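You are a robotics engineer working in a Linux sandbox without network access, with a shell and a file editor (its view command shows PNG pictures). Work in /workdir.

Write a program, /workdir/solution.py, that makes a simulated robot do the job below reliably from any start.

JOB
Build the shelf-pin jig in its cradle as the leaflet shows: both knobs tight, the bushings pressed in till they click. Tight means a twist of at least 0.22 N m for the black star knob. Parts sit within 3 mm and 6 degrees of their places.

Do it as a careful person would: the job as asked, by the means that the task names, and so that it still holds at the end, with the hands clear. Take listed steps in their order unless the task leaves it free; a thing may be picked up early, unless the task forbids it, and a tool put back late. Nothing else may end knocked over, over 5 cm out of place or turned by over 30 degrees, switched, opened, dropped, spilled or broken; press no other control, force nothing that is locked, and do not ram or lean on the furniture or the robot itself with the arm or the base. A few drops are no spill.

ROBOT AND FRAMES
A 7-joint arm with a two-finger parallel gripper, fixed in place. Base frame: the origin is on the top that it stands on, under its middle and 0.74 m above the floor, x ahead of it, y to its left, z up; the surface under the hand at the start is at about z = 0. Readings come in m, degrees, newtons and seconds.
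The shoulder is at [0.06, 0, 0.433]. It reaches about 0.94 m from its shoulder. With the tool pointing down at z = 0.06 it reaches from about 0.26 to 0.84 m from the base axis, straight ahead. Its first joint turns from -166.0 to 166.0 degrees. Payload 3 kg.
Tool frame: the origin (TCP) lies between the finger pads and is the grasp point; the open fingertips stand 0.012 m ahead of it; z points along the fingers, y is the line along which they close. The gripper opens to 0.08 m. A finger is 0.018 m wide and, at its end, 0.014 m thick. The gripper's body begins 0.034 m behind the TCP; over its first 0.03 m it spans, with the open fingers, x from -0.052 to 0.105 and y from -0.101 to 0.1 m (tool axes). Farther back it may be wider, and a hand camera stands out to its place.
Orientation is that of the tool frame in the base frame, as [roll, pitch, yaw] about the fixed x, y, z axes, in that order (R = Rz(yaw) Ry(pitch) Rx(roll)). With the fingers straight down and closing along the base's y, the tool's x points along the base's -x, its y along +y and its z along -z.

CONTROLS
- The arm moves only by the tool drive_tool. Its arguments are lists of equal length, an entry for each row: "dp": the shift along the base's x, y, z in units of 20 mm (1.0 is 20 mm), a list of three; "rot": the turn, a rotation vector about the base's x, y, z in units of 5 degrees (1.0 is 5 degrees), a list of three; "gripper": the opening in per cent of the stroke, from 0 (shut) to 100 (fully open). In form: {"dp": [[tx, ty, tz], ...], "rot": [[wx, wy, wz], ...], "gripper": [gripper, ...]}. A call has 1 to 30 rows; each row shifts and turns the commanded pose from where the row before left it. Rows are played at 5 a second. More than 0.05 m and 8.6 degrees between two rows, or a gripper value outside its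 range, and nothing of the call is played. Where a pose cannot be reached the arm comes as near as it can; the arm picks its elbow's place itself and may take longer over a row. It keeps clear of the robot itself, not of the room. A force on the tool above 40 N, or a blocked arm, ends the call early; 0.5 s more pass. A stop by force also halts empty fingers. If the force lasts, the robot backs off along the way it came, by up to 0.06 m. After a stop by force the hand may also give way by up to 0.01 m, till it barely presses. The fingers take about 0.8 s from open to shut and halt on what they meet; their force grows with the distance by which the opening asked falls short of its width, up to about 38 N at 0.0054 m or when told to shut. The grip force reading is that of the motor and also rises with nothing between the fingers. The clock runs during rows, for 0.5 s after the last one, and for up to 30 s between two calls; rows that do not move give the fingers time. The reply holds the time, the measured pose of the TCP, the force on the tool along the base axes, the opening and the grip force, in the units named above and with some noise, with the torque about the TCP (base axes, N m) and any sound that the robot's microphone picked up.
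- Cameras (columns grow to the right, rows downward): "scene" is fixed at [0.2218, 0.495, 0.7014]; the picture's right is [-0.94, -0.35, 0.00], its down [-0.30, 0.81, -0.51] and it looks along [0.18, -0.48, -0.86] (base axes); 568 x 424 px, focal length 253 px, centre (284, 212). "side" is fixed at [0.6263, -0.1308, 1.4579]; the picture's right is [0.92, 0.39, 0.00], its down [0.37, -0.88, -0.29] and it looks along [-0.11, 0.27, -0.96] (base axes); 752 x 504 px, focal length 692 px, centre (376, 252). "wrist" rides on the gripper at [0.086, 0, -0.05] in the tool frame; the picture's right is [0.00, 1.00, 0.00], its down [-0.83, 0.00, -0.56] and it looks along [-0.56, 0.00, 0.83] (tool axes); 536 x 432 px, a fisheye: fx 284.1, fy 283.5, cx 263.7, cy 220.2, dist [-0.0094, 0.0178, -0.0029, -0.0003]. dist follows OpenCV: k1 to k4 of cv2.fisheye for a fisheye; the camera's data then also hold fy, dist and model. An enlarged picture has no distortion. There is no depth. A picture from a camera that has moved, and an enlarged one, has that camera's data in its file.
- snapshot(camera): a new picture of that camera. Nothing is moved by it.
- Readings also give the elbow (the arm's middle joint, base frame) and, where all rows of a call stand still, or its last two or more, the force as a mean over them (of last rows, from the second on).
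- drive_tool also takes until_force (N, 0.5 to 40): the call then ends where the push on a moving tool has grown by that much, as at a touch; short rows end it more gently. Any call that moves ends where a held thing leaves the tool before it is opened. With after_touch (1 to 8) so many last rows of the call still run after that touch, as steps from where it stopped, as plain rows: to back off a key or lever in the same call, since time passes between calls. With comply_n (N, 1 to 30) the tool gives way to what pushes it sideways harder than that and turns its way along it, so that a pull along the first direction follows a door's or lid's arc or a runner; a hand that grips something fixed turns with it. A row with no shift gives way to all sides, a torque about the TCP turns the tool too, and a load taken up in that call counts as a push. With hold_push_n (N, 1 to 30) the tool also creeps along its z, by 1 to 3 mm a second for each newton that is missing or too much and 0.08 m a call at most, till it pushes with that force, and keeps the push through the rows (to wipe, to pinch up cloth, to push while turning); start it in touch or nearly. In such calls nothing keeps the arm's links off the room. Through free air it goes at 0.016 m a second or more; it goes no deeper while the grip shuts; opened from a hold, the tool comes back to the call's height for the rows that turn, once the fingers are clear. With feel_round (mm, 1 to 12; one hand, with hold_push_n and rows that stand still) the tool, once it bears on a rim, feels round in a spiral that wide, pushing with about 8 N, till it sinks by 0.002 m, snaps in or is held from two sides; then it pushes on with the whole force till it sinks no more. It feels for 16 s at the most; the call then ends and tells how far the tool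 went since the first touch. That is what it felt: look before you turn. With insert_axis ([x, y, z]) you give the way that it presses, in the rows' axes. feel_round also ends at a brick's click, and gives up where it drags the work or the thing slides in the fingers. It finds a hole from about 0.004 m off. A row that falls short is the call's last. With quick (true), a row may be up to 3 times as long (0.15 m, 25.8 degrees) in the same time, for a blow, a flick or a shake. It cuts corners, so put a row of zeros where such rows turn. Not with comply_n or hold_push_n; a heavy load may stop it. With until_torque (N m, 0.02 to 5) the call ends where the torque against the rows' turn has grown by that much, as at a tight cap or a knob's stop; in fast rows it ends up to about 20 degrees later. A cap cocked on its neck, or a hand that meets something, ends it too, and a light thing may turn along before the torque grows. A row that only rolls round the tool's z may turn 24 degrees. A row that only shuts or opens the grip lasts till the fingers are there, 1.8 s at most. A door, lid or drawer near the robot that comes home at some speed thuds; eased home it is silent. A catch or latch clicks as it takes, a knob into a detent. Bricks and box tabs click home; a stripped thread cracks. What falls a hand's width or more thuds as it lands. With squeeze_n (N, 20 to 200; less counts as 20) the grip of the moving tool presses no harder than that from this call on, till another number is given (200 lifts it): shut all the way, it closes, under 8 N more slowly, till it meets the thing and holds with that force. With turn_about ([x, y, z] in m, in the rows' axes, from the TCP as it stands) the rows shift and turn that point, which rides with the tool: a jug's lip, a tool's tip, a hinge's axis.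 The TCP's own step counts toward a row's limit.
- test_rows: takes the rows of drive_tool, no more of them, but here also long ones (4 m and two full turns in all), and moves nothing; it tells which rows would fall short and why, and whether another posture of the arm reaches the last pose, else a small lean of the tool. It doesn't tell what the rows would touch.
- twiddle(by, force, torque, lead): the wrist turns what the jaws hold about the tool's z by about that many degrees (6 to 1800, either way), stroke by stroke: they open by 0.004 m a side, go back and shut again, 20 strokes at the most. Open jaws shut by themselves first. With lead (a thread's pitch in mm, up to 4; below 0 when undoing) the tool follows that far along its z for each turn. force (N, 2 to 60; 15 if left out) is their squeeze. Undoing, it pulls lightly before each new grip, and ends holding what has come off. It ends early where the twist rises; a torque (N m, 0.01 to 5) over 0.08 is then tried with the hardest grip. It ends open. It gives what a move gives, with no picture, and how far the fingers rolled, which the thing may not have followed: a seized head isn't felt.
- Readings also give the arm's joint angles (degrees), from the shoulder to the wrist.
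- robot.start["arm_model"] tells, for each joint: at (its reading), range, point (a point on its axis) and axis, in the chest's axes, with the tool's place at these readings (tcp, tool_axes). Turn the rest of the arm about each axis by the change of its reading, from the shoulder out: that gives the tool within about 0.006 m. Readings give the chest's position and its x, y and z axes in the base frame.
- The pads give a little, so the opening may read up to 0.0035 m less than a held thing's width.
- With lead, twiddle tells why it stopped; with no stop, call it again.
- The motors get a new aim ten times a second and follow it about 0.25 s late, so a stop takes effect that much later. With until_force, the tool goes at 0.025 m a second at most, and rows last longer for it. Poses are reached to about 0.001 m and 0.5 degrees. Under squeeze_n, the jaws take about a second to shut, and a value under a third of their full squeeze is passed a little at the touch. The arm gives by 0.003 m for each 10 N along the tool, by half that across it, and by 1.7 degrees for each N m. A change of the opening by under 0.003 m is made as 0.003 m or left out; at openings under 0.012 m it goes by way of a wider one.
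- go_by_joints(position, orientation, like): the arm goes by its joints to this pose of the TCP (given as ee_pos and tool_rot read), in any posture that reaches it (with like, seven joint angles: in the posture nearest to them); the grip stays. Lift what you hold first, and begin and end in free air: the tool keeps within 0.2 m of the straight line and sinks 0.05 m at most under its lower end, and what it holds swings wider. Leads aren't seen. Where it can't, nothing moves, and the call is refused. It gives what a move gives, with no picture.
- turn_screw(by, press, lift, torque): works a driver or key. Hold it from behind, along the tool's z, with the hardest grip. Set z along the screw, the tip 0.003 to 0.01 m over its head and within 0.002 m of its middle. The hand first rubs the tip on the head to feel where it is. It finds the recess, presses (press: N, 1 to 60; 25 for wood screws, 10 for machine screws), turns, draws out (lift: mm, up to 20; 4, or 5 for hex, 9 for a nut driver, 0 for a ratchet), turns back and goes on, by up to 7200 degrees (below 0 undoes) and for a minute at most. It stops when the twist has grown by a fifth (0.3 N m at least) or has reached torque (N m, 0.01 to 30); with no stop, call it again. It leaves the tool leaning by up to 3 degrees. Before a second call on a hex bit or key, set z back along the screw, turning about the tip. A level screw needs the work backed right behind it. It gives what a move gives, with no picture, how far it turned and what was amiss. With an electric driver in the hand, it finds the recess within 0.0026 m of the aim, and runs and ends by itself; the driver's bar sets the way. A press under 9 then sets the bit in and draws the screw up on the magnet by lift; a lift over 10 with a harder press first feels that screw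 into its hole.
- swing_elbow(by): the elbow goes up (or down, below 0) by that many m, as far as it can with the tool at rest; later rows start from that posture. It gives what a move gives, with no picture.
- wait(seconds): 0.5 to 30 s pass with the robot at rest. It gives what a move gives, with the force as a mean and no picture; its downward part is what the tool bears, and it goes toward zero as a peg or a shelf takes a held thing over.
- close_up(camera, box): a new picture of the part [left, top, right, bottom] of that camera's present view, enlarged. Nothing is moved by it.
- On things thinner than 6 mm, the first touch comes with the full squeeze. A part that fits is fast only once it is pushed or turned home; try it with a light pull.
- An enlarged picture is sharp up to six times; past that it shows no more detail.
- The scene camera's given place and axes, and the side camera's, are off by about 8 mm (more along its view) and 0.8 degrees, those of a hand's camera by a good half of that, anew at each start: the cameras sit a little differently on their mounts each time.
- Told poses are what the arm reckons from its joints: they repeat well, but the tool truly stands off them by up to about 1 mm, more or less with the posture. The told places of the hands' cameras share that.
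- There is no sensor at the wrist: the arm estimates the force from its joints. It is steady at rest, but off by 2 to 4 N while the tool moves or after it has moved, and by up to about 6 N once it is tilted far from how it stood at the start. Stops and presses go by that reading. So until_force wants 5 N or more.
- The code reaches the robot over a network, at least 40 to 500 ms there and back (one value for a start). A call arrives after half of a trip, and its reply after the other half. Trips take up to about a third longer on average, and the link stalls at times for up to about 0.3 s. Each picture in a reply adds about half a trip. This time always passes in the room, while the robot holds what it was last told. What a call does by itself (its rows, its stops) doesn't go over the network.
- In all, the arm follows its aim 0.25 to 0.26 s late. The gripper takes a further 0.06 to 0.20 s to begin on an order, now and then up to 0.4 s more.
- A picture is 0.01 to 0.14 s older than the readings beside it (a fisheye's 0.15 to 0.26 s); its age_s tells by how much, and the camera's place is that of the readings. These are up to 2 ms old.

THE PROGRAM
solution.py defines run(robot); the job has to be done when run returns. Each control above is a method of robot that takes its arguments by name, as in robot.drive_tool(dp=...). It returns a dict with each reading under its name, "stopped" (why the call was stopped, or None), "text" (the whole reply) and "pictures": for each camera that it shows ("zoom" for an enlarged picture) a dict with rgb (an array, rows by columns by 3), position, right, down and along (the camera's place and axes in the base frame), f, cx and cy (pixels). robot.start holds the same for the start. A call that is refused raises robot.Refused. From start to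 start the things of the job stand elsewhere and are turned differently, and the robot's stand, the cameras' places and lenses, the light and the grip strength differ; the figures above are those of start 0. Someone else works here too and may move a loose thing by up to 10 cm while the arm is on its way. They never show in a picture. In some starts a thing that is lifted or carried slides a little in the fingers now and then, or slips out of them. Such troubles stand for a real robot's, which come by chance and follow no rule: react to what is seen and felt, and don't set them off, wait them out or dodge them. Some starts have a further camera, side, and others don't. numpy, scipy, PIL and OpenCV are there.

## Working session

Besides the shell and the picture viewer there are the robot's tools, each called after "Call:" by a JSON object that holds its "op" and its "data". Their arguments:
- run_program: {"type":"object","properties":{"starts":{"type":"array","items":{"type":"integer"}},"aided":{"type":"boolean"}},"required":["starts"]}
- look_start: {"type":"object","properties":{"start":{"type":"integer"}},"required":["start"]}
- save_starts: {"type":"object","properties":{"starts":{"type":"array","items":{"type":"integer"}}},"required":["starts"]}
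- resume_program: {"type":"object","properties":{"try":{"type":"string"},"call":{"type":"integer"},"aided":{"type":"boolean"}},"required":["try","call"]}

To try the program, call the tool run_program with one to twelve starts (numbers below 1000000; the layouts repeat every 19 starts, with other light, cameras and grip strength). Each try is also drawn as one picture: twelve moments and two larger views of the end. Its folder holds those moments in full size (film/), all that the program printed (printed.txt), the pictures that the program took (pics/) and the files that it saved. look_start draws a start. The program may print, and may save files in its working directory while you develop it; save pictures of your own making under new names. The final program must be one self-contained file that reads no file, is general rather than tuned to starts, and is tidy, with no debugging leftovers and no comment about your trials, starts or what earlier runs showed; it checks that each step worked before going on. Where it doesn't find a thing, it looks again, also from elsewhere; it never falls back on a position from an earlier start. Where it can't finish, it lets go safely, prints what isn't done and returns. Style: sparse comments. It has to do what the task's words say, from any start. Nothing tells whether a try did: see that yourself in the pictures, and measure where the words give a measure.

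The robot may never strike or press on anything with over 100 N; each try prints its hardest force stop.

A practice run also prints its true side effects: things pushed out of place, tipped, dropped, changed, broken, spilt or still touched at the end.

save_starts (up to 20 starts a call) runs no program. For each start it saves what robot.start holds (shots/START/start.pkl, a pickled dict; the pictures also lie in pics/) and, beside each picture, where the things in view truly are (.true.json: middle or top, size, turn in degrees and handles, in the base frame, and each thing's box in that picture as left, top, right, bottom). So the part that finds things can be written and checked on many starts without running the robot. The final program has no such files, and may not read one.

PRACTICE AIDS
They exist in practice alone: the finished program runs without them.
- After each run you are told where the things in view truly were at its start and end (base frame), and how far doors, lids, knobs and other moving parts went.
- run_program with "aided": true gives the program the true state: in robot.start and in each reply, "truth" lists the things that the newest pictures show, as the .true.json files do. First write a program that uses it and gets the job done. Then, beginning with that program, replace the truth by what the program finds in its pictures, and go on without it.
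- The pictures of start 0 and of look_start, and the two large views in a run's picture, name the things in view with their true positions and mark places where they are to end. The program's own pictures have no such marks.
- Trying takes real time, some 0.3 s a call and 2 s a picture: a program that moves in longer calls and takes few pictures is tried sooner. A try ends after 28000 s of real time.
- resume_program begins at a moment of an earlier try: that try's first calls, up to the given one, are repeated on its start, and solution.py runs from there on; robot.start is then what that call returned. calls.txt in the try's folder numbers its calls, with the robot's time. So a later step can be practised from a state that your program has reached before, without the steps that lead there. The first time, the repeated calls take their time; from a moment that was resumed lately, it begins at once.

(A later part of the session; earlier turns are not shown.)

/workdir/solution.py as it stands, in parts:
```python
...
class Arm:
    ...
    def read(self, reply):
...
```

```bash
cd /workdir; python3 final.py; wc -l solution.py; python3 -c "import ast;ast.parse(open('solution.py').read())"; grep -n "open(\|LOG\|truth\|imwrite\|pickle\|\.save(" solution.py; grep -n "#" solution.py | head -80
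```

```text
UNUSED run
LOCAL edges {'camera'}
LOCAL hides {'camera'}
LOCAL matches {'score'}
2218 lines
2217 solution.py
26:# ---------------------------------------------------------------- geometry
152:# ---------------------------------------------------------------- the arm's build
237:# ---------------------------------------------------------------- pictures
240:# Colour directions in which the inside of an edge exceeds its outside.
524:# ---------------------------------------------------------------- the things' shapes (mm)
651:        elif camera[2] < 80 * MM:  # In the hand's shade it may be darker than what is behind it.
769:# ---------------------------------------------------------------- what stands where
957:# ---------------------------------------------------------------- small parts in pictures
960:PEG_SHOULDER = 8  # How far over its holder a washer may sit (mm).
1101:# ---------------------------------------------------------------- moving
1336:# ---------------------------------------------------------------- looking
1549:# ---------------------------------------------------------------- taking and putting
1882:# ---------------------------------------------------------------- the job
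1901:    if shape is PIN:  # On its red ring it has few edges, but it is red from the hole to its top.
2018:        touchable = self.scene.all(PLATE) if arm.load.shape is PIN else ()  # Let go early, the pin may bounce out.
```

Call:
{"op": "run_program", "data": {"starts": [3002,3003,3005,3006,3011,3014,3017,3018,3015,3009,3004,3012]}}

```text
start 3002: the program ran to its end; ended at 1292 s after 904 calls; force stops 1, the hardest at 40 N; side effects: none; picture: runs/037_start3002/film.png
truly, at the start (base frame, m): studded maple fence middle [0.487, 0.087, 0.027], turned 20.0 degrees; blue guide plate middle [0.792, 0.352, 0.018], turned 105.0 degrees; red index pin middle [0.418, 0.398, 0.018], turned 23.0 degrees; white nylon washer middle [0.669, 0.338, 0.029], turned 1.0 degrees; white nylon washer middle [0.668, 0.393, 0.029], turned 1.0 degrees; steel drill bushing middle [0.305, 0.406, 0.011], turned 129.0 degrees; steel drill bushing middle [0.105, 0.466, 0.011], turned 149.0 degrees; steel drill bushing middle [0.358, 0.378, 0.011], turned 142.0 degrees; steel drill bushing middle [0.255, 0.406, 0.011], turned 55.0 degrees; steel drill bushing middle [0.304, 0.328, 0.011], turned -171.0 degrees; black star knob middle [0.591, 0.342, 0.011], turned -143.0 degrees; black star knob middle [0.446, 0.266, 0.023], turned 78.0 degrees; bushing holder middle [0.155, 0.266, 0.009], turned 1.0 degrees; jig leaflet middle [0.477, 0.582, 0.133], turned 8.0 degrees
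truly, at the end (base frame, m): studded maple fence middle [0.426, 0.287, 0.039], turned 1.0 degrees; blue guide plate middle [0.426, 0.269, 0.044], turned 1.0 degrees; red index pin middle [0.507, 0.254, 0.055], turned -65.0 degrees; white nylon washer middle [0.308, 0.285, 0.053], turned -12.0 degrees; white nylon washer middle [0.543, 0.289, 0.053], turned -61.0 degrees; steel drill bushing middle [0.41, 0.252, 0.049], turned 155.0 degrees; steel drill bushing middle [0.474, 0.253, 0.049], turned -14.0 degrees; steel drill bushing middle [0.442, 0.253, 0.049], turned 51.0 degrees; steel drill bushing middle [0.378, 0.251, 0.049], turned 6.0 degrees; steel drill bushing middle [0.346, 0.251, 0.049], turned -155.0 degrees; black star knob middle [0.306, 0.286, 0.067], turned 162.0 degrees; black star knob middle [0.543, 0.29, 0.067], turned 117.0 degrees; knob holder middle [0.67, 0.293, 0.017], turned 1.0 degrees; jig leaflet middle [0.477, 0.582, 0.133], turned 8.0 degrees; plate rest middle [0.792, 0.352, 0.006], turned 15.0 degrees
Trouble: the bushing slipped out of the fingers.
Trouble: the bushing slipped out of the fingers.
The jig is built.

start 3003: the program ran to its end; ended at 1866 s after 1103 calls; force stops 1, the hardest at 45 N; side effects: none; picture: runs/037_start3003/film.png
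truly, at the start (base frame, m): studded maple fence middle [0.349, 0.392, 0.027], turned 175.0 degrees; blue guide plate middle [0.87, 0.198, 0.012], turned -21.0 degrees; red index pin middle [0.21, 0.334, 0.018], turned -90.0 degrees; white nylon washer middle [0.626, 0.236, 0.029], turned -23.0 degrees; white nylon washer middle [0.648, 0.287, 0.029], turned -23.0 degrees; steel drill bushing middle [-0.004, 0.258, 0.009], turned 56.0 degrees; steel drill bushing middle [0.226, 0.298, 0.011], turned -169.0 degrees; steel drill bushing middle [0.185, 0.113, 0.011], turned -130.0 degrees; steel drill bushing middle [0.378, 0.119, 0.011], turned -44.0 degrees; steel drill bushing middle [0.266, 0.308, 0.009], turned 64.0 degrees; black star knob middle [0.322, 0.077, 0.011], turned 17.0 degrees; black star knob middle [0.458, 0.127, 0.011], turned -176.0 degrees; knob holder middle [0.609, 0.194, 0.017], turned -23.0 degrees
truly, at the end (base frame, m): studded maple fence middle [0.386, 0.251, 0.039], turned 177.0 degrees; blue guide plate middle [0.386, 0.233, 0.044], turned -2.0 degrees; red index pin middle [0.465, 0.213, 0.055], turned -92.0 degrees; white nylon washer middle [0.504, 0.246, 0.053], turned -15.0 degrees; white nylon washer middle [0.268, 0.256, 0.053], turned -86.0 degrees; steel drill bushing middle [0.433, 0.214, 0.049], turned -60.0 degrees; steel drill bushing middle [0.305, 0.22, 0.049], turned -162.0 degrees; steel drill bushing middle [0.401, 0.216, 0.049], turned 8.0 degrees; steel drill bushing middle [0.369, 0.217, 0.049], turned 5.0 degrees; steel drill bushing middle [0.337, 0.218, 0.049], turned -151.0 degrees; black star knob middle [0.267, 0.258, 0.067], turned 140.0 degrees; black star knob middle [0.503, 0.245, 0.067], turned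 -159.0 degrees; knob holder middle [0.609, 0.194, 0.017], turned -23.0 degrees; jig leaflet middle [0.514, 0.551, 0.133], turned -11.0 degrees; plate rest middle [0.784, 0.202, 0.006], turned -7.0 degrees
Trouble: the guide plate slipped out of the fingers.
Trouble: the fingers missed the bushing.
Trouble: the bushing slipped out of the fingers.
Trouble: the bushing slipped out of the fingers.
Trouble: the bushing slipped out of the fingers.
The jig is built.

start 3005: the program ran to its end; ended at 1248 s after 773 calls; force stops 0; side effects: none; picture: runs/037_start3005/film.png
truly, at the start (base frame, m): studded maple fence middle [0.603, 0.079, 0.027], turned 65.0 degrees; blue guide plate middle [0.337, -0.219, 0.014], turned -31.0 degrees; red index pin middle [0.4, 0.3, 0.018], turned 88.0 degrees; white nylon washer middle [0.405, -0.019, 0.029], turned -130.0 degrees; white nylon washer middle [0.447, -0.054, 0.029], turned -130.0 degrees; steel drill bushing middle [0.766, 0.216, 0.011], turned 131.0 degrees; steel drill bushing middle [0.541, 0.372, 0.011], turned 172.0 degrees; steel drill bushing middle [0.671, 0.256, 0.011], turned -25.0 degrees; steel drill bushing middle [0.498, 0.4, 0.011], turned -32.0 degrees; steel drill bushing middle [0.531, 0.31, 0.011], turned 168.0 degrees; black star knob middle [0.485, 0.183, 0.023], turned -27.0 degrees; black star knob middle [0.42, 0.032, 0.025], turned 141.0 degrees; bushing holder middle [0.693, 0.388, 0.009], turned -130.0 degrees; knob holder middle [0.371, 0.01, 0.017], turned -130.0 degrees; jig leaflet middle [0.753, -0.057, 0.133], turned -131.0 degrees
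truly, at the end (base frame, m): studded maple fence middle [0.534, 0.169, 0.039], turned 50.0 degrees; blue guide plate middle [0.52, 0.18, 0.044], turned -130.0 degrees; red index pin middle [0.455, 0.13, 0.055], turned -11.0 degrees; white nylon washer middle [0.609, 0.259, 0.053], turned -172.0 degrees; white nylon washer middle [0.458, 0.077, 0.053], turned -105.0 degrees; steel drill bushing middle [0.517, 0.203, 0.049], turned 83.0 degrees; steel drill bushing middle [0.538, 0.228, 0.049], turned 149.0 degrees; steel drill bushing middle [0.497, 0.179, 0.049], turned 42.0 degrees; steel drill bushing middle [0.559, 0.252, 0.049], turned -54.0 degrees; steel drill bushing middle [0.476, 0.154, 0.049], turned -135.0 degrees; black star knob middle [0.458, 0.077, 0.067], turned -77.0 degrees; black star knob middle [0.609, 0.261, 0.067], turned 81.0 degrees; knob holder middle [0.371, 0.01, 0.017], turned -130.0 degrees; jig leaflet middle [0.753, -0.057, 0.133], turned -131.0 degrees; plate rest middle [0.298, -0.116, 0.006], turned -130.0 degrees
The jig is built.

start 3006: the program ran to its end; ended at 2015 s after 1144 calls; force stops 1, the hardest at 41 N; side effects: bushing holder was pushed out of place; picture: runs/037_start3006/film.png
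truly, at the start (base frame, m): studded maple fence middle [0.441, 0.286, 0.027], turned -13.0 degrees; blue guide plate middle [0.84, 0.154, 0.018], turned 98.0 degrees; red index pin middle [0.302, 0.091, 0.018], turned -149.0 degrees; white nylon washer middle [0.697, 0.245, 0.029], turned 0.0 degrees; white nylon washer middle [0.696, 0.3, 0.029], turned 0.0 degrees; steel drill bushing middle [0.074, 0.249, 0.011], turned 149.0 degrees; steel drill bushing middle [0.438, 0.125, 0.011], turned -39.0 degrees; steel drill bushing middle [0.237, -0.05, 0.011], turned -99.0 degrees; steel drill bushing middle [0.151, 0.299, 0.011], turned 63.0 degrees; steel drill bushing middle [0.397, 0.36, 0.011], turned 163.0 degrees; black star knob middle [0.602, 0.108, 0.011], turned 15.0 degrees; black star knob middle [0.612, 0.161, 0.013], turned -52.0 degrees; knob holder middle [0.697, 0.2, 0.017], turned 0.0 degrees
truly, at the end (base frame, m): studded maple fence middle [0.429, 0.201, 0.039], turned -1.0 degrees; blue guide plate middle [0.43, 0.183, 0.044], turned 0.0 degrees; red index pin middle [0.302, 0.091, 0.018], turned -149.0 degrees; white nylon washer middle [0.548, 0.199, 0.053], turned 8.0 degrees; white nylon washer middle [0.312, 0.202, 0.053], turned -53.0 degrees; steel drill bushing middle [0.073, 0.276, 0.01], turned -94.0 degrees; steel drill bushing middle [0.414, 0.166, 0.049], turned -112.0 degrees; steel drill bushing middle [0.446, 0.166, 0.049], turned 80.0 degrees; steel drill bushing middle [0.382, 0.166, 0.049], turned -31.0 degrees; steel drill bushing middle [0.35, 0.167, 0.049], turned 150.0 degrees; black star knob middle [0.31, 0.202, 0.067], turned -179.0 degrees; black star knob middle [0.548, 0.198, 0.067], turned -80.0 degrees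; bushing holder middle [0.151, 0.311, 0.009], turned -4.0 degrees
Trouble: the fingers did not get round the part.
Trouble: the fingers did not get round the part.
Trouble: the fingers missed the bushing.
Trouble: there is no room for the hand.
Trouble: the fingers did not get round the part.
Trouble: the fingers did not get round the part.
Trouble: the fingers did not get round the part.
Trouble: the fingers did not get round the part.
Trouble: the fingers did not get round the part.
Trouble: the fingers did not get round the part.
Trouble: the fingers did not get round the part.
Not done: bushing 5, click 5, index pin.

start 3011: the program ran to its end; ended at 1514 s after 909 calls; force stops 1, the hardest at 49 N; side effects: none; picture: runs/037_start3011/film.png
truly, at the start (base frame, m): studded maple fence middle [0.438, -0.046, 0.027], turned -135.0 degrees; blue guide plate middle [0.077, -0.267, 0.018], turned -64.0 degrees; red index pin middle [0.383, 0.156, 0.018], turned -103.0 degrees; white nylon washer middle [0.223, -0.203, 0.029], turned -138.0 degrees; white nylon washer middle [0.26, -0.244, 0.029], turned -138.0 degrees; steel drill bushing middle [0.512, 0.28, 0.01], turned 48.0 degrees; steel drill bushing middle [0.742, 0.135, 0.011], turned -32.0 degrees; steel drill bushing middle [0.557, 0.389, 0.011], turned 86.0 degrees; steel drill bushing middle [0.651, 0.281, 0.011], turned -104.0 degrees; steel drill bushing middle [0.353, 0.272, 0.011], turned 78.0 degrees; black star knob middle [0.217, -0.104, 0.011], turned -64.0 degrees; black star knob middle [0.272, 0.023, 0.011], turned 35.0 degrees; bushing holder middle [0.579, 0.186, 0.009], turned -133.0 degrees; jig leaflet middle [0.597, -0.185, 0.133], turned -133.0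 degrees; knob holder middle [0.193, -0.169, 0.017], turned -138.0 degrees
truly, at the end (base frame, m): studded maple fence middle [0.395, -0.004, 0.039], turned -139.0 degrees; blue guide plate middle [0.384, 0.01, 0.044], turned -139.0 degrees; red index pin middle [0.313, -0.031, 0.055], turned 132.0 degrees; white nylon washer middle [0.484, 0.074, 0.053], turned -12.0 degrees; white nylon washer middle [0.306, -0.082, 0.053], turned 161.0 degrees; steel drill bushing middle [0.433, 0.075, 0.049], turned -17.0 degrees; steel drill bushing middle [0.409, 0.054, 0.049], turned -52.0 degrees; steel drill bushing middle [0.385, 0.033, 0.049], turned 99.0 degrees; steel drill bushing middle [0.361, 0.012, 0.049], turned 132.0 degrees; steel drill bushing middle [0.337, -0.009, 0.049], turned 128.0 degrees; black star knob middle [0.483, 0.073, 0.067], turned -155.0 degrees; black star knob middle [0.306, -0.082, 0.067], turned -102.0 degrees; jig leaflet middle [0.597, -0.185, 0.133], turned -133.0 degrees; knob holder middle [0.193, -0.169, 0.017], turned -138.0 degrees; bushing holder middle [0.579, 0.186, 0.009], turned -133.0 degrees
Trouble: the bushing slipped out of the fingers.
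Trouble: the bushing slipped out of the fingers.
The jig is built.

start 3014: the program ran to its end; ended at 1244 s after 846 calls; force stops 0; side effects: none; picture: runs/037_start3014/film.png
truly, at the start (base frame, m): studded maple fence middle [0.614, 0.071, 0.027], turned -158.0 degrees; blue guide plate middle [0.242, -0.111, 0.018], turned -41.0 degrees; red index pin middle [0.585, 0.342, 0.018], turned -145.0 degrees; white nylon washer middle [0.353, -0.024, 0.029], turned -134.0 degrees; white nylon washer middle [0.393, -0.062, 0.029], turned -134.0 degrees; steel drill bushing middle [0.71, 0.234, 0.011], turned -163.0 degrees; steel drill bushing middle [0.46, 0.211, 0.01], turned 53.0 degrees; steel drill bushing middle [0.845, 0.289, 0.011], turned -120.0 degrees; steel drill bushing middle [0.515, 0.285, 0.011], turned 86.0 degrees; steel drill bushing middle [0.567, 0.467, 0.011], turned 127.0 degrees; black star knob middle [0.342, 0.079, 0.014], turned 24.0 degrees; black star knob middle [0.377, 0.125, 0.017], turned -44.0 degrees
truly, at the end (base frame, m): studded maple fence middle [0.543, 0.166, 0.039], turned -132.0 degrees; blue guide plate middle [0.529, 0.177, 0.044], turned -132.0 degrees; red index pin middle [0.464, 0.128, 0.055], turned 146.0 degrees; white nylon washer middle [0.464, 0.078, 0.053], turned -97.0 degrees; white nylon washer middle [0.621, 0.254, 0.053], turned -36.0 degrees; steel drill bushing middle [0.527, 0.2, 0.049], turned -91.0 degrees; steel drill bushing middle [0.57, 0.248, 0.049], turned 137.0 degrees; steel drill bushing middle [0.485, 0.152, 0.049], turned -139.0 degrees; steel drill bushing middle [0.549, 0.224, 0.049], turned 174.0 degrees; steel drill bushing middle [0.506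, 0.176, 0.049], turned 63.0 degrees; black star knob middle [0.464, 0.077, 0.067], turned -92.0 degrees; black star knob middle [0.621, 0.256, 0.067], turned 74.0 degrees; knob holder middle [0.32, 0.007, 0.017], turned -134.0 degrees; jig leaflet middle [0.705, -0.126, 0.133], turned -133.0 degrees; plate rest middle [0.242, -0.111, 0.006], turned -131.0 degrees
The jig is built.

start 3017: the program ran to its end; ended at 1192 s after 787 calls; force stops 2, the hardest at 52 N; side effects: none; picture: runs/037_start3017/film.png
truly, at the start (base frame, m): studded maple fence middle [0.49, -0.071, 0.027], turned -137.0 degrees; blue guide plate middle [0.147, -0.39, 0.01], turned -131.0 degrees; red index pin middle [0.517, 0.141, 0.018], turned 70.0 degrees; white nylon washer middle [0.356, -0.247, 0.029], turned -137.0 degrees; white nylon washer middle [0.393, -0.288, 0.029], turned -137.0 degrees; steel drill bushing middle [0.358, 0.01, 0.011], turned 18.0 degrees; steel drill bushing middle [0.721, 0.098, 0.009], turned -166.0 degrees; steel drill bushing middle [0.68, 0.324, 0.011], turned -174.0 degrees; steel drill bushing middle [0.315, -0.003, 0.011], turned -118.0 degrees; steel drill bushing middle [0.653, 0.029, 0.011], turned 141.0 degrees; black star knob middle [0.38, -0.084, 0.023], turned 154.0 degrees; black star knob middle [0.252, 0.043, 0.011], turned -141.0 degrees; bushing holder middle [0.633, 0.164, 0.009], turned -140.0 degrees; jig leaflet middle [0.654, -0.16, 0.133], turned -135.0 degrees
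truly, at the end (base frame, m): studded maple fence middle [0.436, -0.022, 0.039], turned -140.0 degrees; blue guide plate middle [0.424, -0.009, 0.044], turned -140.0 degrees; red index pin middle [0.352, -0.047, 0.055], turned 4.0 degrees; white nylon washer middle [0.345, -0.097, 0.053], turned 143.0 degrees; white nylon washer middle [0.527, 0.053, 0.053], turned -40.0 degrees; steel drill bushing middle [0.426, 0.014, 0.049], turned 70.0 degrees; steel drill bushing middle [0.475, 0.056, 0.049], turned 70.0 degrees; steel drill bushing middle [0.377, -0.027, 0.049], turned -177.0 degrees; steel drill bushing middle [0.45, 0.035, 0.049], turned -47.0 degrees; steel drill bushing middle [0.401, -0.006, 0.049], turned 46.0 degrees; black star knob middle [0.344, -0.098, 0.067], turned -139.0 degrees; black star knob middle [0.526, 0.054, 0.067], turned 117.0 degrees; jig leaflet middle [0.654, -0.16, 0.133], turned -135.0 degrees; knob holder middle [0.325, -0.215, 0.017], turned -137.0 degrees; bushing holder middle [0.633, 0.164, 0.009], turned -140.0 degrees
Trouble: the knob is not where it was.
The jig is built.

start 3018: the program ran to its end; ended at 1387 s after 769 calls; force stops 0; side effects: none; picture: runs/037_start3018/film.png
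truly, at the start (base frame, m): studded maple fence middle [0.535, 0.015, 0.027], turned -136.0 degrees; blue guide plate middle [0.167, -0.21, 0.014], turned -140.0 degrees; red index pin middle [0.622, 0.014, 0.018], turned 122.0 degrees; white nylon washer middle [0.364, -0.097, 0.029], turned -133.0 degrees; white nylon washer middle [0.405, -0.134, 0.029], turned -133.0 degrees; steel drill bushing middle [0.641, 0.173, 0.011], turned 107.0 degrees; steel drill bushing middle [0.365, 0.251, 0.011], turned 169.0 degrees; steel drill bushing middle [0.807, 0.271, 0.017], turned -86.0 degrees; steel drill bushing middle [0.464, 0.326, 0.011], turned -13.0 degrees; steel drill bushing middle [0.505, 0.198, 0.011], turned -73.0 degrees; black star knob middle [0.435, -0.258, 0.011], turned -93.0 degrees; black star knob middle [0.318, 0.145, 0.011], turned 145.0 degrees; bushing holder middle [0.704, 0.281, 0.009], turned -117.0 degrees; knob holder middle [0.331, -0.067, 0.017], turned -133.0 degrees
truly, at the end (base frame, m): studded maple fence middle [0.495, 0.073, 0.039], turned -134.0 degrees; blue guide plate middle [0.482, 0.085, 0.044], turned -134.0 degrees; red index pin middle [0.416, 0.039, 0.055], turned 174.0 degrees; white nylon washer middle [0.577, 0.158, 0.053], turned -90.0 degrees; white nylon washer middle [0.414, -0.012, 0.053], turned -158.0 degrees; steel drill bushing middle [0.525, 0.155, 0.049], turned 177.0 degrees; steel drill bushing middle [0.481, 0.109, 0.049], turned 159.0 degrees; steel drill bushing middle [0.459, 0.086, 0.049], turned -51.0 degrees; steel drill bushing middle [0.503, 0.132, 0.049], turned -68.0 degrees; steel drill bushing middle [0.437, 0.062, 0.049], turned -145.0 degrees; black star knob middle [0.414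, -0.013, 0.067], turned -38.0 degrees; black star knob middle [0.577, 0.159, 0.067], turned 76.0 degrees; knob holder middle [0.331, -0.067, 0.017], turned -133.0 degrees; jig leaflet middle [0.754, -0.075, 0.133], turned -125.0 degrees; plate rest middle [0.241, -0.197, 0.006], turned -134.0 degrees
Trouble: the guide plate slipped out of the fingers.
The jig is built.

start 3015: the program ran to its end; ended at 1523 s after 874 calls; force stops 1, the hardest at 46 N; side effects: none; picture: runs/037_start3015/film.png
truly, at the start (base frame, m): studded maple fence middle [0.451, 0.112, 0.027], turned 143.0 degrees; blue guide plate middle [0.627, -0.288, 0.018], turned 17.0 degrees; red index pin middle [0.247, 0.153, 0.018], turned 59.0 degrees; white nylon washer middle [0.513, -0.136, 0.029], turned -40.0 degrees; white nylon washer middle [0.549, -0.094, 0.029], turned -40.0 degrees; steel drill bushing middle [0.242, -0.108, 0.011], turned 60.0 degrees; steel drill bushing middle [0.255, 0.347, 0.011], turned 50.0 degrees; steel drill bushing middle [0.292, 0.199, 0.011], turned 97.0 degrees; steel drill bushing middle [0.177, 0.049, 0.011], turned -130.0 degrees; steel drill bushing middle [0.33, 0.167, 0.009], turned 168.0 degrees; black star knob middle [0.36, -0.076, 0.011], turned -165.0 degrees; black star knob middle [0.269, 0.022, 0.011], turned -153.0 degrees; knob holder middle [0.484, -0.171, 0.017], turned -40.0 degrees; plate rest middle [0.627, -0.288, 0.006], turned -73.0 degrees
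truly, at the end (base frame, m): studded maple fence middle [0.385, 0.047, 0.039], turned 137.0 degrees; blue guide plate middle [0.373, 0.034, 0.044], turned -42.0 degrees; red index pin middle [0.42, -0.033, 0.055], turned 91.0 degrees; white nylon washer middle [0.471, -0.033, 0.053], turned -23.0 degrees; white nylon washer middle [0.299, 0.126, 0.053], turned 104.0 degrees; steel drill bushing middle [0.35, 0.032, 0.049], turned -170.0 degrees; steel drill bushing middle [0.373, 0.01, 0.049], turned 5.0 degrees; steel drill bushing middle [0.397, -0.011, 0.049], turned 67.0 degrees; steel drill bushing middle [0.303, 0.075, 0.049], turned 177.0 degrees; steel drill bushing middle [0.326, 0.054, 0.049], turned -108.0 degrees; black star knob middle [0.297, 0.127, 0.067], turned -176.0 degrees; black star knob middle [0.471, -0.033, 0.067], turned 177.0 degrees; knob holder middle [0.484, -0.171, 0.017], turned -40.0 degrees; jig leaflet middle [0.552, 0.31, 0.133], turned -42.0 degrees; plate rest middle [0.627, -0.288, 0.006], turned -73.0 degrees
The jig is built.

start 3009: the program ran to its end; ended at 1298 s after 798 calls; force stops 3, the hardest at 43 N; side effects: none; picture: runs/037_start3009/film.png
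truly, at the start (base frame, m): studded maple fence middle [0.484, -0.039, 0.027], turned -139.0 degrees; blue guide plate middle [0.111, -0.286, 0.018], turned -28.0 degrees; red index pin middle [0.416, 0.308, 0.018], turned 0.0 degrees; white nylon washer middle [0.266, -0.17, 0.029], turned -130.0 degrees; white nylon washer middle [0.309, -0.206, 0.029], turned -130.0 degrees; steel drill bushing middle [0.255, 0.097, 0.011], turned 102.0 degrees; steel drill bushing middle [0.317, 0.265, 0.011], turned 1.0 degrees; steel drill bushing middle [0.6, 0.376, 0.011], turned 92.0 degrees; steel drill bushing middle [0.314, 0.173, 0.011], turned -26.0 degrees; steel drill bushing middle [0.548, 0.157, 0.009], turned -38.0 degrees; black star knob middle [0.421, 0.062, 0.023], turned -138.0 degrees; black star knob middle [0.306, 0.084, 0.013], turned 61.0 degrees; jig leaflet middle [0.554, -0.197, 0.133], turned -136.0 degrees; knob holder middle [0.232, -0.142, 0.017], turned -130.0 degrees; plate rest middle [0.111, -0.286, 0.006], turned -118.0 degrees
truly, at the end (base frame, m): studded maple fence middle [0.376, 0.03, 0.039], turned -131.0 degrees; blue guide plate middle [0.363, 0.042, 0.044], turned -132.0 degrees; red index pin middle [0.297, -0.007, 0.055], turned 60.0 degrees; white nylon washer middle [0.299, -0.058, 0.053], turned -107.0 degrees; white nylon washer middle [0.455, 0.119, 0.053], turned -75.0 degrees; steel drill bushing middle [0.404, 0.113, 0.049], turned -10.0 degrees; steel drill bushing middle [0.361, 0.065, 0.049], turned -135.0 degrees; steel drill bushing middle [0.319, 0.017, 0.049], turned -136.0 degrees; steel drill bushing middle [0.34, 0.041, 0.049], turned -83.0 degrees; steel drill bushing middle [0.382, 0.089, 0.049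], turned -113.0 degrees; black star knob middle [0.297, -0.058, 0.067], turned 172.0 degrees; black star knob middle [0.454, 0.12, 0.067], turned 86.0 degrees; jig leaflet middle [0.554, -0.197, 0.133], turned -136.0 degrees; knob holder middle [0.232, -0.142, 0.017], turned -130.0 degrees; bushing holder middle [0.613, 0.214, 0.009], turned -122.0 degrees
The jig is built.

start 3004: the program ran to its end; ended at 1203 s after 761 calls; force stops 0; side effects: none; picture: runs/037_start3004/film.png
truly, at the start (base frame, m): studded maple fence middle [0.389, 0.401, 0.027], turned 5.0 degrees; blue guide plate middle [0.781, 0.387, 0.018], turned 117.0 degrees; red index pin middle [0.434, 0.207, 0.018], turned 44.0 degrees; white nylon washer middle [0.619, 0.356, 0.029], turned -2.0 degrees; white nylon washer middle [0.622, 0.411, 0.029], turned -2.0 degrees; steel drill bushing middle [0.279, 0.103, 0.011], turned 160.0 degrees; steel drill bushing middle [0.409, 0.251, 0.011], turned -164.0 degrees; steel drill bushing middle [0.236, 0.139, 0.011], turned 22.0 degrees; steel drill bushing middle [-0.002, 0.308, 0.011], turned 106.0 degrees; steel drill bushing middle [0.2, 0.402, 0.011], turned -139.0 degrees; black star knob middle [0.404, 0.477, 0.011], turned 136.0 degrees; black star knob middle [0.517, 0.473, 0.011], turned 81.0 degrees; knob holder middle [0.618, 0.311, 0.017], turned -2.0 degrees; jig leaflet middle [0.338, 0.626, 0.133], turned 5.0 degrees; bushing holder middle [0.132, 0.278, 0.009], turned 6.0 degrees
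truly, at the end (base frame, m): studded maple fence middle [0.398, 0.325, 0.039], turned 6.0 degrees; blue guide plate middle [0.401, 0.307, 0.044], turned 6.0 degrees; red index pin middle [0.483, 0.299, 0.055], turned 108.0 degrees; white nylon washer middle [0.281, 0.313, 0.053], turned -25.0 degrees; white nylon washer middle [0.515, 0.338, 0.053], turned -24.0 degrees; steel drill bushing middle [0.355, 0.285, 0.049], turned -31.0 degrees; steel drill bushing middle [0.419, 0.292, 0.049], turned -92.0 degrees; steel drill bushing middle [0.323, 0.282, 0.049], turned 95.0 degrees; steel drill bushing middle [0.45, 0.296, 0.049], turned 32.0 degrees; steel drill bushing middle [0.387, 0.289, 0.049], turned -155.0 degrees; black star knob middle [0.515, 0.338, 0.067], turned 136.0 degrees; black star knob middle [0.282, 0.313, 0.067], turned 23.0 degrees; knob holder middle [0.618, 0.311, 0.017], turned -2.0 degrees; jig leaflet middle [0.338, 0.626, 0.133], turned 5.0 degrees; plate rest middle [0.781, 0.387, 0.006], turned 27.0 degrees
Trouble: the fingers missed the knob.
The jig is built.

start 3012: the program ran to its end; ended at 1242 s after 785 calls; force stops 0; side effects: none; picture: runs/037_start3012/film.png
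truly, at the start (base frame, m): studded maple fence middle [0.389, -0.377, 0.027], turned -88.0 degrees; blue guide plate middle [0.279, -0.788, 0.018], turned 19.0 degrees; red index pin middle [0.414, -0.162, 0.018], turned 98.0 degrees; white nylon washer middle [0.302, -0.649, 0.029], turned -93.0 degrees; white nylon washer middle [0.357, -0.652, 0.029], turned -93.0 degrees; steel drill bushing middle [0.43, -0.212, 0.011], turned -64.0 degrees; steel drill bushing middle [0.077, -0.205, 0.011], turned -91.0 degrees; steel drill bushing middle [0.459, -0.485, 0.011], turned -28.0 degrees; steel drill bushing middle [0.271, -0.235, 0.011], turned 45.0 degrees; steel drill bushing middle [0.433, -0.058, 0.011], turned 156.0 degrees; black star knob middle [0.178, -0.513, 0.011], turned 14.0 degrees; black star knob middle [0.306, -0.353, 0.023], turned 153.0 degrees; knob holder middle [0.257, -0.647, 0.017], turned -93.0 degrees; jig leaflet middle [0.633, -0.436, 0.133], turned -93.0 degrees; bushing holder middle [0.28, -0.148, 0.009], turned -85.0 degrees
truly, at the end (base frame, m): studded maple fence middle [0.321, -0.415, 0.039], turned -85.0 degrees; blue guide plate middle [0.303, -0.418, 0.044], turned -85.0 degrees; red index pin middle [0.293, -0.499, 0.055], turned 131.0 degrees; white nylon washer middle [0.331, -0.532, 0.053], turned -99.0 degrees; white nylon washer middle [0.312, -0.298, 0.053], turned -121.0 degrees; steel drill bushing middle [0.279, -0.339, 0.049], turned -129.0 degrees; steel drill bushing middle [0.287, -0.435, 0.049], turned 78.0 degrees; steel drill bushing middle [0.285, -0.403, 0.049], turned 35.0 degrees; steel drill bushing middle [0.282, -0.371, 0.049], turned 55.0 degrees; steel drill bushing middle [0.29, -0.467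, 0.049], turned 158.0 degrees; black star knob middle [0.332, -0.533, 0.067], turned -27.0 degrees; black star knob middle [0.31, -0.297, 0.067], turned 144.0 degrees; knob holder middle [0.257, -0.647, 0.017], turned -93.0 degrees; jig leaflet middle [0.633, -0.436, 0.133], turned -93.0 degrees; plate rest middle [0.266, -0.782, 0.006], turned -71.0 degrees
Trouble: the guide plate has turned in the fingers.
The jig is built.
```

```bash
cd /workdir; sed -n 1,30p solution.py; sed -n 1880,2217p solution.py
```

```text
"""Builds the shelf-pin jig: fence, guide plate, washers, knobs, bushings, index pin."""
import functools
import heapq
import itertools
from collections import namedtuple

import cv2
import numpy as np
from numpy.lib.stride_tricks import sliding_window_view
from scipy import ndimage
from scipy.spatial.transform import Rotation

MM = 0.001
UP = np.array([0.0, 0.0, 1.0])
DOWN = np.diag([-1.0, 1.0, -1.0])


class Trouble(Exception):
    """A step did not work out."""


class NoRoom(Trouble):
    """The hand can't get to where it is needed."""


# ---------------------------------------------------------------- geometry

def norm(v):
    return np.linalg.norm(v, axis=-1)



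# ---------------------------------------------------------------- the job

JIG = Board("jig", 292, 76, 80)
FENCE_SEAT = (0, 18.85, 25)
PLATE_SEAT = (0, -18, 19)
WASHER_HEIGHT, KNOB_HEIGHT, BUSHING_HEIGHT, PIN_HEIGHT, CLICK_TRAVEL = 28, 42, 7, 11, 2
THREAD_LENGTH, THREAD_PITCH = 8.5 * MM, 1.25 * MM
LOBE, KNOB_STROKE, KNOB_SWEEP = 72, 180, 216
TWIST_LIMIT, PRESS_FORCE = 0.6, 33
KNOB_GRASP = Pose(about(2, 90) @ about(0, 180), np.array([0, -1.2, 7]) * MM).inverse()


def knob_grasps(knob):
    return [knob.pose.turned(about(2, spin)) @ KNOB_GRASP.turned(about(2, side))
            for spin in range(0, 360, LOBE) for side in (0, 180)]


def sighted(shape, seat, views, above=0.0):
    """The pose of such a part that the views show in the seat, or up to so far above it; else None."""
    if shape is PIN:  # On its red ring it has few edges, but it is red from the hole to its top.
        axis = seat(np.outer(np.arange(-5, 18), UP) * MM)
        red = [colours(view.sample(view.project(axis)[None]))["red"].mean() for view in views if view.shows(axis).all()]
        return seat if min(red, default=0) > 0.85 else None
    pose, score = best_of(
        fit(shape, seat @ level(0, 0, rise, spin), views, [3, 1.5, 1], [0.3, 0.3, 3, 0.5, 0.5, 6], view_slack=0.2 * MM)
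        for spin in shape.spins for rise in np.arange(0, above + MM, 4 * MM))
    off = seat.local(pose.p)
    return pose if score > 0.45 and norm(off[:2]) < 2.5 * MM and -4 * MM < off[2] < above + 2.5 * MM else None


class Job:
    def __init__(self, robot):
        self.scene = Scene()
        self.arm = Arm(robot, self.scene)
        self.lookout = Lookout(self.arm)
        self.handler = Handler(self.arm, self.lookout)
        self.brought = False

    def steps(self):
        step = functools.partial
        steps = [("finding the parts", self.lookout.survey), ("fence", self.set_fence), ("guide plate", self.set_plate)]
        steps += [(f"washer {k}", step(self.set_washer, x)) for k, x in enumerate(FENCE.studs, 1)]
        steps += [(f"knob {k}", step(self.set_knob, x)) for k, x in enumerate(FENCE.studs, 1)]
        for k, hole in enumerate(PLATE.bushing_holes, 1):
            steps += [(f"bushing {k}", step(self.set_bushing, hole)), (f"click {k}", step(self.press_bushing, hole))]
        return steps + [("index pin", self.set_pin)]

    def attempt(self, step, times=10):
        self.brought = False
        for self.handler.setbacks in range(times):
            try:
                self.look_for_dropped()
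                if self.handler.setbacks in (2, 5, 8):
                    self.put_down()
                step()
                return True
            except (Trouble, self.arm.robot.Refused) as trouble:
                print(f"Trouble: {trouble}.")
        return False

    def look_for_dropped(self):
        dropped, self.arm.dropped = self.arm.dropped, None
        if dropped:
            self.arm.grip(dropped.shape.width + 12 * MM)
            if isinstance(dropped.shape, Turned):
                self.lookout.inspect(dropped.pose.p)

    def build(self):
        steps = self.steps()
        while steps and self.attempt(steps[0][1]):
            steps.pop(0)
        if not self.attempt(self.put_down, 3):
            self.attempt(self.let_go, 1)
        self.attempt(self.stand_clear, 3)
        print("Not done: " + ", ".join(name for name, _ in steps) + "." if steps else "The jig is built.")

    def put_down(self):
        if self.arm.load:
            self.handler.park()

    def let_go(self):
        """Lowers the held part onto whatever is under it."""
        arm = self.arm
        for _ in range(20):
            if not arm.load or not arm.move(arm.pose.lifted(-0.03), 0.01, rest=0, until_force=7):
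                break
        if arm.load:
            self.handler.release()

    def stand_clear(self):
        arm = self.arm
        arm.withdraw()
        for joints in arm.overhead(arm.joints, (0.3, 0.42)):
            if arm.travel(forward(joints)[0], joints):
                return

    def seat_on(self, base, x, y, z):
        return self.scene.all(base)[0].pose @ level(x * MM, y * MM, z * MM)

    def clear_cradle(self):
        """Takes away the small parts that the jig would meet, cover or put out of the hand's reach."""
        site, body = Scene(), hand(40 * MM)
        jig = site.add(JIG, self.lookout.cradle.pose)

        def hemmed_in(thing):
            return self.handler.setbacks < 3 and all(
                site.clearance(placed(body, Pose(tool_axes(yaw, pitch), thing.pose.p))) < 3 * MM
                for pitch in (0, 22, 40) for yaw in range(0, 360, 10))

        def in_the_way():
            return [thing for thing in self.scene.strays()
                    if JIG.contains(jig.pose.local(thing.balls[:, :3])).any() or hemmed_in(thing)]

        for _ in range(8):
            if not in_the_way():
                return
            self.put_down()
            self.lookout.inspect(in_the_way()[0].pose.p)
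            for thing in [thing for thing in in_the_way() if not thing.guesses][:1]:
                self.handler.take(thing)
                self.put_down()
        raise Trouble("the cradle could not be cleared")

    def stroke_cost(self, tool):
        """How much a stroke of screwing from this pose would be hampered."""
        joints = self.arm.posture(tool)
        if joints is None:
            return 0
        swept = [placed(PALM, tool.turned(about(2, roll))) for roll in range(0, KNOB_SWEEP, 12)]
        return (max(0, joints[6] + KNOB_SWEEP + 10 - JOINT_HIGH[6]) / 4
                + max(0, 8 - self.scene.clearance(np.concatenate(swept)) / MM))

    def headroom(self, seat):
        """How far over its seat the held part has to stop, so that the fingers stay clear."""
        arm = self.arm
        fingers = placed(hand(arm.width, arm.width + 8 * MM), arm.load.pose.inverse())
        touchable = self.scene.all(PLATE) if arm.load.shape is PIN else ()  # Let go early, the pin may bounce out.
        for rise in np.arange(-2, 9, 0.5) * MM:
            if self.scene.clearance(placed(fingers, seat.lifted(rise)), touchable, 3 * MM) >= 2 * MM:
                break
        return rise

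    def bring(self, seat, yaws, height):
        """Brings the held part over its seat; returns the seat, turned as the part will go in."""
        arm, options = self.arm, []
        for turned in (seat.turned(about(2, yaw)) for yaw in yaws):
            tool = turned.lifted(9 * MM) @ arm.load.pose.inverse()
            options.append((self.stroke_cost(tool) if arm.load.shape is KNOB else self.headroom(turned) / MM / 3, tool))
        tool = self.handler.approach(options, hand(arm.width, arm.width + 8 * MM), height=height)
        self.brought = True
        return Pose((tool @ arm.load.pose).R, seat.p)

    def aim(self, pose, speed, **options):
        """Moves the held part to the pose."""
        return self.arm.move(pose @ self.arm.load.pose.inverse(), speed, **options)

    def check_ready(self):
        self.handler.check_hold()
        if not ready(self.arm.load):
            raise Trouble(f"the {self.arm.load.shape.name} has turned in the fingers")

    def lower(self, seat, entry):
        """Lets the held part down; where it lands on a rim, entry above its seat, it feels its way in."""
        arm, end = self.arm, seat.lifted(self.headroom(seat))

        def stuck():
            off = arm.carried()[0].pose.p - seat.p
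            return off[2] > max(entry - 4 * MM, end.p[2] - seat.p[2] + 2 * MM) or norm(off[:2]) > 5 * MM

        self.aim(seat.lifted(entry + 4 * MM), 0.03)
        if self.aim(end.lifted(3 * MM), 0.01, rest=0, until_force=7):
            self.aim(end, 0.004, until_force=7)
        for spiral in (3, 5):
            if stuck():
                arm.stay(2, hold_push_n=8, feel_round=spiral, insert_axis=[0, 0, -1])
        if stuck():
            raise Trouble(f"the {arm.load.shape.name} did not go in")

    def set_bar(self, shape, seat, yaws, entry):
        self.handler.fetch(shape)
        turned = self.bring(seat, yaws, 0.06)
        self.aim(turned.lifted(entry + 25 * MM), 0.08)
        self.check_ready()
        self.lower(turned, entry)
        self.handler.release(14 * MM)
        thing, views = self.lookout.locate(shape)
        off = turned.inverse() @ thing.pose
        if norm(off.p) > 3.5 * MM or off.tilt > 3 or min(angle(off.R[:, 0], heading(yaw)) for yaw in yaws) > 1.5:
            raise Trouble(f"the {shape.name} does not sit right")
        thing.pose = fit(shape, seat, views, [3, 1.5, 1], [2, 2, 0, 0, 0, 1], view_slack=0.3 * MM).pose
        thing.fitted = True

    def set_fence(self):
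        self.clear_cradle()
        self.set_bar(FENCE, self.seat_on(CRADLE, *FENCE_SEAT), (0, 180), 11 * MM)

    def set_plate(self):
        self.clear_cradle()
        self.set_bar(PLATE, self.seat_on(FENCE, *PLATE_SEAT), (0,), 27 * MM)

    def line_up(self, shape, base, seat, entry):
        """Holds such a part just over its seat on the base; returns the seat as seen from there."""
        arm, base = self.arm, self.scene.all(base)[0]
        self.handler.fetch(shape)
        seat = self.bring(seat, range(0, 360, 15), 0.065)
        mouth = seat.p + UP * (entry + shape.bounds[0, 2])
        arm.stay()
        views = [arm.close_up(mouth, 25 * MM)]
        self.aim(seat.lifted(entry + 16 * MM), 0.08, rest=2)
        views.append(arm.close_up(mouth, 25 * MM))
        self.check_ready()
        others = [thing for thing in self.scene.things if thing.fitted and thing is not base] + arm.carried()
        found = best_of(fit(base.shape, base.pose, views, reaches, [2, 2, 0.3, 0, 0, 0], view_slack=0, behind=others)
                        for reaches in ([3, 1.5, 0.7], [7, 3, 1.5, 0.7]))
        if found.score < 0.25:
            raise Trouble(f"the {base.shape.name} has left its place")
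        return seat.moved(found.pose.p - base.pose.p)

    def confirm(self, shape, seat, above=0.0):
        """Looks whether such a part is in the seat, from where the hand is, then from elsewhere; returns it."""
        arm = self.arm
        arm.withdraw()
        arm.stay()
        near = shape is not PIN and norm(arm.pose.p - seat.p) < 0.15 and arm.preview(arm.pose).shows(seat.p)
        pose = (near and sighted(shape, seat, [arm.close_up(seat.p, 32 * MM)], above)
                or sighted(shape, seat, self.lookout.inspect(seat.p), above))
        for thing in self.scene.strays():
            if pose and norm((thing.pose.p - pose.p)[:2]) < 10 * MM:
                self.scene.forget(thing)
        return pose and self.scene.add(shape, pose)

    def left_in(self, shape, seat, above=0.0):
        """The part that a setback has left in the seat, if any."""
        return self.brought and not self.arm.load and self.confirm(shape, seat, above)

    def set_small(self, shape, base, place, entry):
        seat, self.arm.clicks = self.seat_on(base, *place), 0
        thing = self.left_in(shape, seat)
        if not thing:
            seat = self.line_up(shape, base, seat, entry)
            self.lower(seat, entry)
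            self.handler.release(8 * MM)
            thing = self.confirm(shape, seat)
        if not thing:
            raise Trouble(f"the {shape.name} does not sit right")
        thing.fitted = True

    def set_washer(self, x):
        self.set_small(WASHER, FENCE, (x, 0, WASHER_HEIGHT), 15 * MM)

    def set_bushing(self, hole):
        self.set_small(BUSHING, PLATE, (*hole, BUSHING_HEIGHT), 10 * MM)

    def set_pin(self):
        self.set_small(PIN, PLATE, (*PLATE.pin_hole, PIN_HEIGHT), 13 * MM)

    def stroke(self, knob, tool, degrees, push=0.0):
        """Turns the gripped knob by one stroke and lets go; tells whether its twist stopped the arm."""
        arm, grasp = self.arm, knob.pose.inverse() @ tool

        def screwed(roll):
            return knob.pose @ level(0, 0, -roll / 360 * THREAD_PITCH, -roll)

        arm.follow([screwed(roll).lifted(-push) @ grasp for roll in range(6, degrees + 1, 6)], until_torque=TWIST_LIMIT)
        roll, stalled = (tool.yaw - arm.pose.yaw + 10) % 360 - 10, "torque" in arm.stopped
        knob.pose = screwed(roll)
        arm.grip(KNOB.width + 12 * MM)
        return stalled

    def start_knob(self, seat):
        """Sets a knob on the stud and turns it into the thread."""
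        arm = self.arm
        seat = self.line_up(KNOB, FENCE, seat, THREAD_LENGTH)
        self.aim(seat.lifted(THREAD_LENGTH + 5 * MM), 0.03)
        self.aim(seat, 0.006, until_force=6)
        if arm.carried()[0].pose.p[2] > seat.p[2] + THREAD_LENGTH + 0.8 * MM:
            arm.stay(2, hold_push_n=6, feel_round=2, insert_axis=[0, 0, -1])
        knob, arm.load = self.scene.add(KNOB, Pose(seat.R, arm.carried()[0].pose.p)), None
        self.stroke(knob, arm.pose, KNOB_STROKE, 1.5 * MM)
        return self.confirm(KNOB, seat, THREAD_LENGTH)

    def screw_down(self, knob, seat):
        """Turns the knob stroke by stroke; tells whether it withstood the hardest grip twice running."""
        arm, firm = self.arm, 0
        arm.grip(KNOB.width + 12 * MM)
        options = [(self.stroke_cost(tool), tool) for tool in knob_grasps(knob)]
        tool = first = self.handler.approach(options, hand(arm.width), [knob])
        self.handler.close_in(tool)
        for _ in range(20):
            arm.grip(0)
            if arm.width < 0.8 * KNOB.width:
                break
            stalled = self.stroke(knob, tool, LOBE // 2 if firm else KNOB_STROKE)
            knob.pose = knob.pose.lifted(max(0, seat.p[2] - knob.pose.p[2]))
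            seen = sighted(KNOB, knob.pose, [arm.close_up(knob.pose.p, 28 * MM)], 2 * MM) or knob.pose
            lag = (seen.yaw - knob.pose.yaw + LOBE / 2) % LOBE - LOBE / 2
            knob.pose = knob.pose.turned(about(2, lag))
            firm = firm + 1 if stalled or abs(lag) > LOBE / 4 else 0
            if firm == 2:
                return True
            tool = min(knob_grasps(knob), key=lambda grasp: (first.yaw - grasp.yaw + 5) % 360)
            back = (tool.yaw - arm.pose.yaw + 60) % 360 - 60
            arm.follow([tool.turned(about(2, roll)) for roll in np.linspace(back, 0, int(abs(back) / 8) + 2)[1:]])
        arm.grip(KNOB.width + 12 * MM)
        return False

    def set_knob(self, x):
        seat = self.seat_on(FENCE, x, 0, KNOB_HEIGHT)
        knob = self.left_in(KNOB, seat, THREAD_LENGTH) or self.start_knob(seat)
        if not knob:
            raise Trouble("the knob did not catch on its stud")
        knob.pose = level(*knob.pose.p, knob.pose.yaw)
        knob = self.screw_down(knob, seat) and self.confirm(KNOB, seat)
        if not knob:
            raise Trouble("the knob is not down and tight")
        knob.fitted = True

    def press_bushing(self, hole):
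        """Presses the newest bushing home with the shut fingertips."""
        arm, bushing = self.arm, [thing for thing in self.scene.all(BUSHING) if thing.fitted][-1]
        home = self.seat_on(PLATE, *hole, BUSHING_HEIGHT - CLICK_TRAVEL).p[2]
        touch = np.r_[bushing.pose.p[:2], home + BUSHING.bounds[1, 2] + FINGER[:, 2].max()]
        arm.withdraw()
        arm.grip(0)
        yaws = bearing(-arm.pose.R[:, 0]) + np.arange(0, 360, 15)
        tool = self.handler.approach([(0, Pose(tool_axes(yaw), touch)) for yaw in yaws], hand(0), [bushing], 0.05)
        arm.move(tool.lifted(7 * MM), 0.06)
        arm.move(tool.lifted(-15 * MM), 0.005, until_force=PRESS_FORCE)
        proud = arm.pose.p[2] - touch[2]
        arm.withdraw()
        if not (arm.clicks or self.handler.setbacks > 1 and proud < 1.5 * MM):
            raise Trouble("the bushing did not click")


def run(robot):
    Job(robot).build()
```

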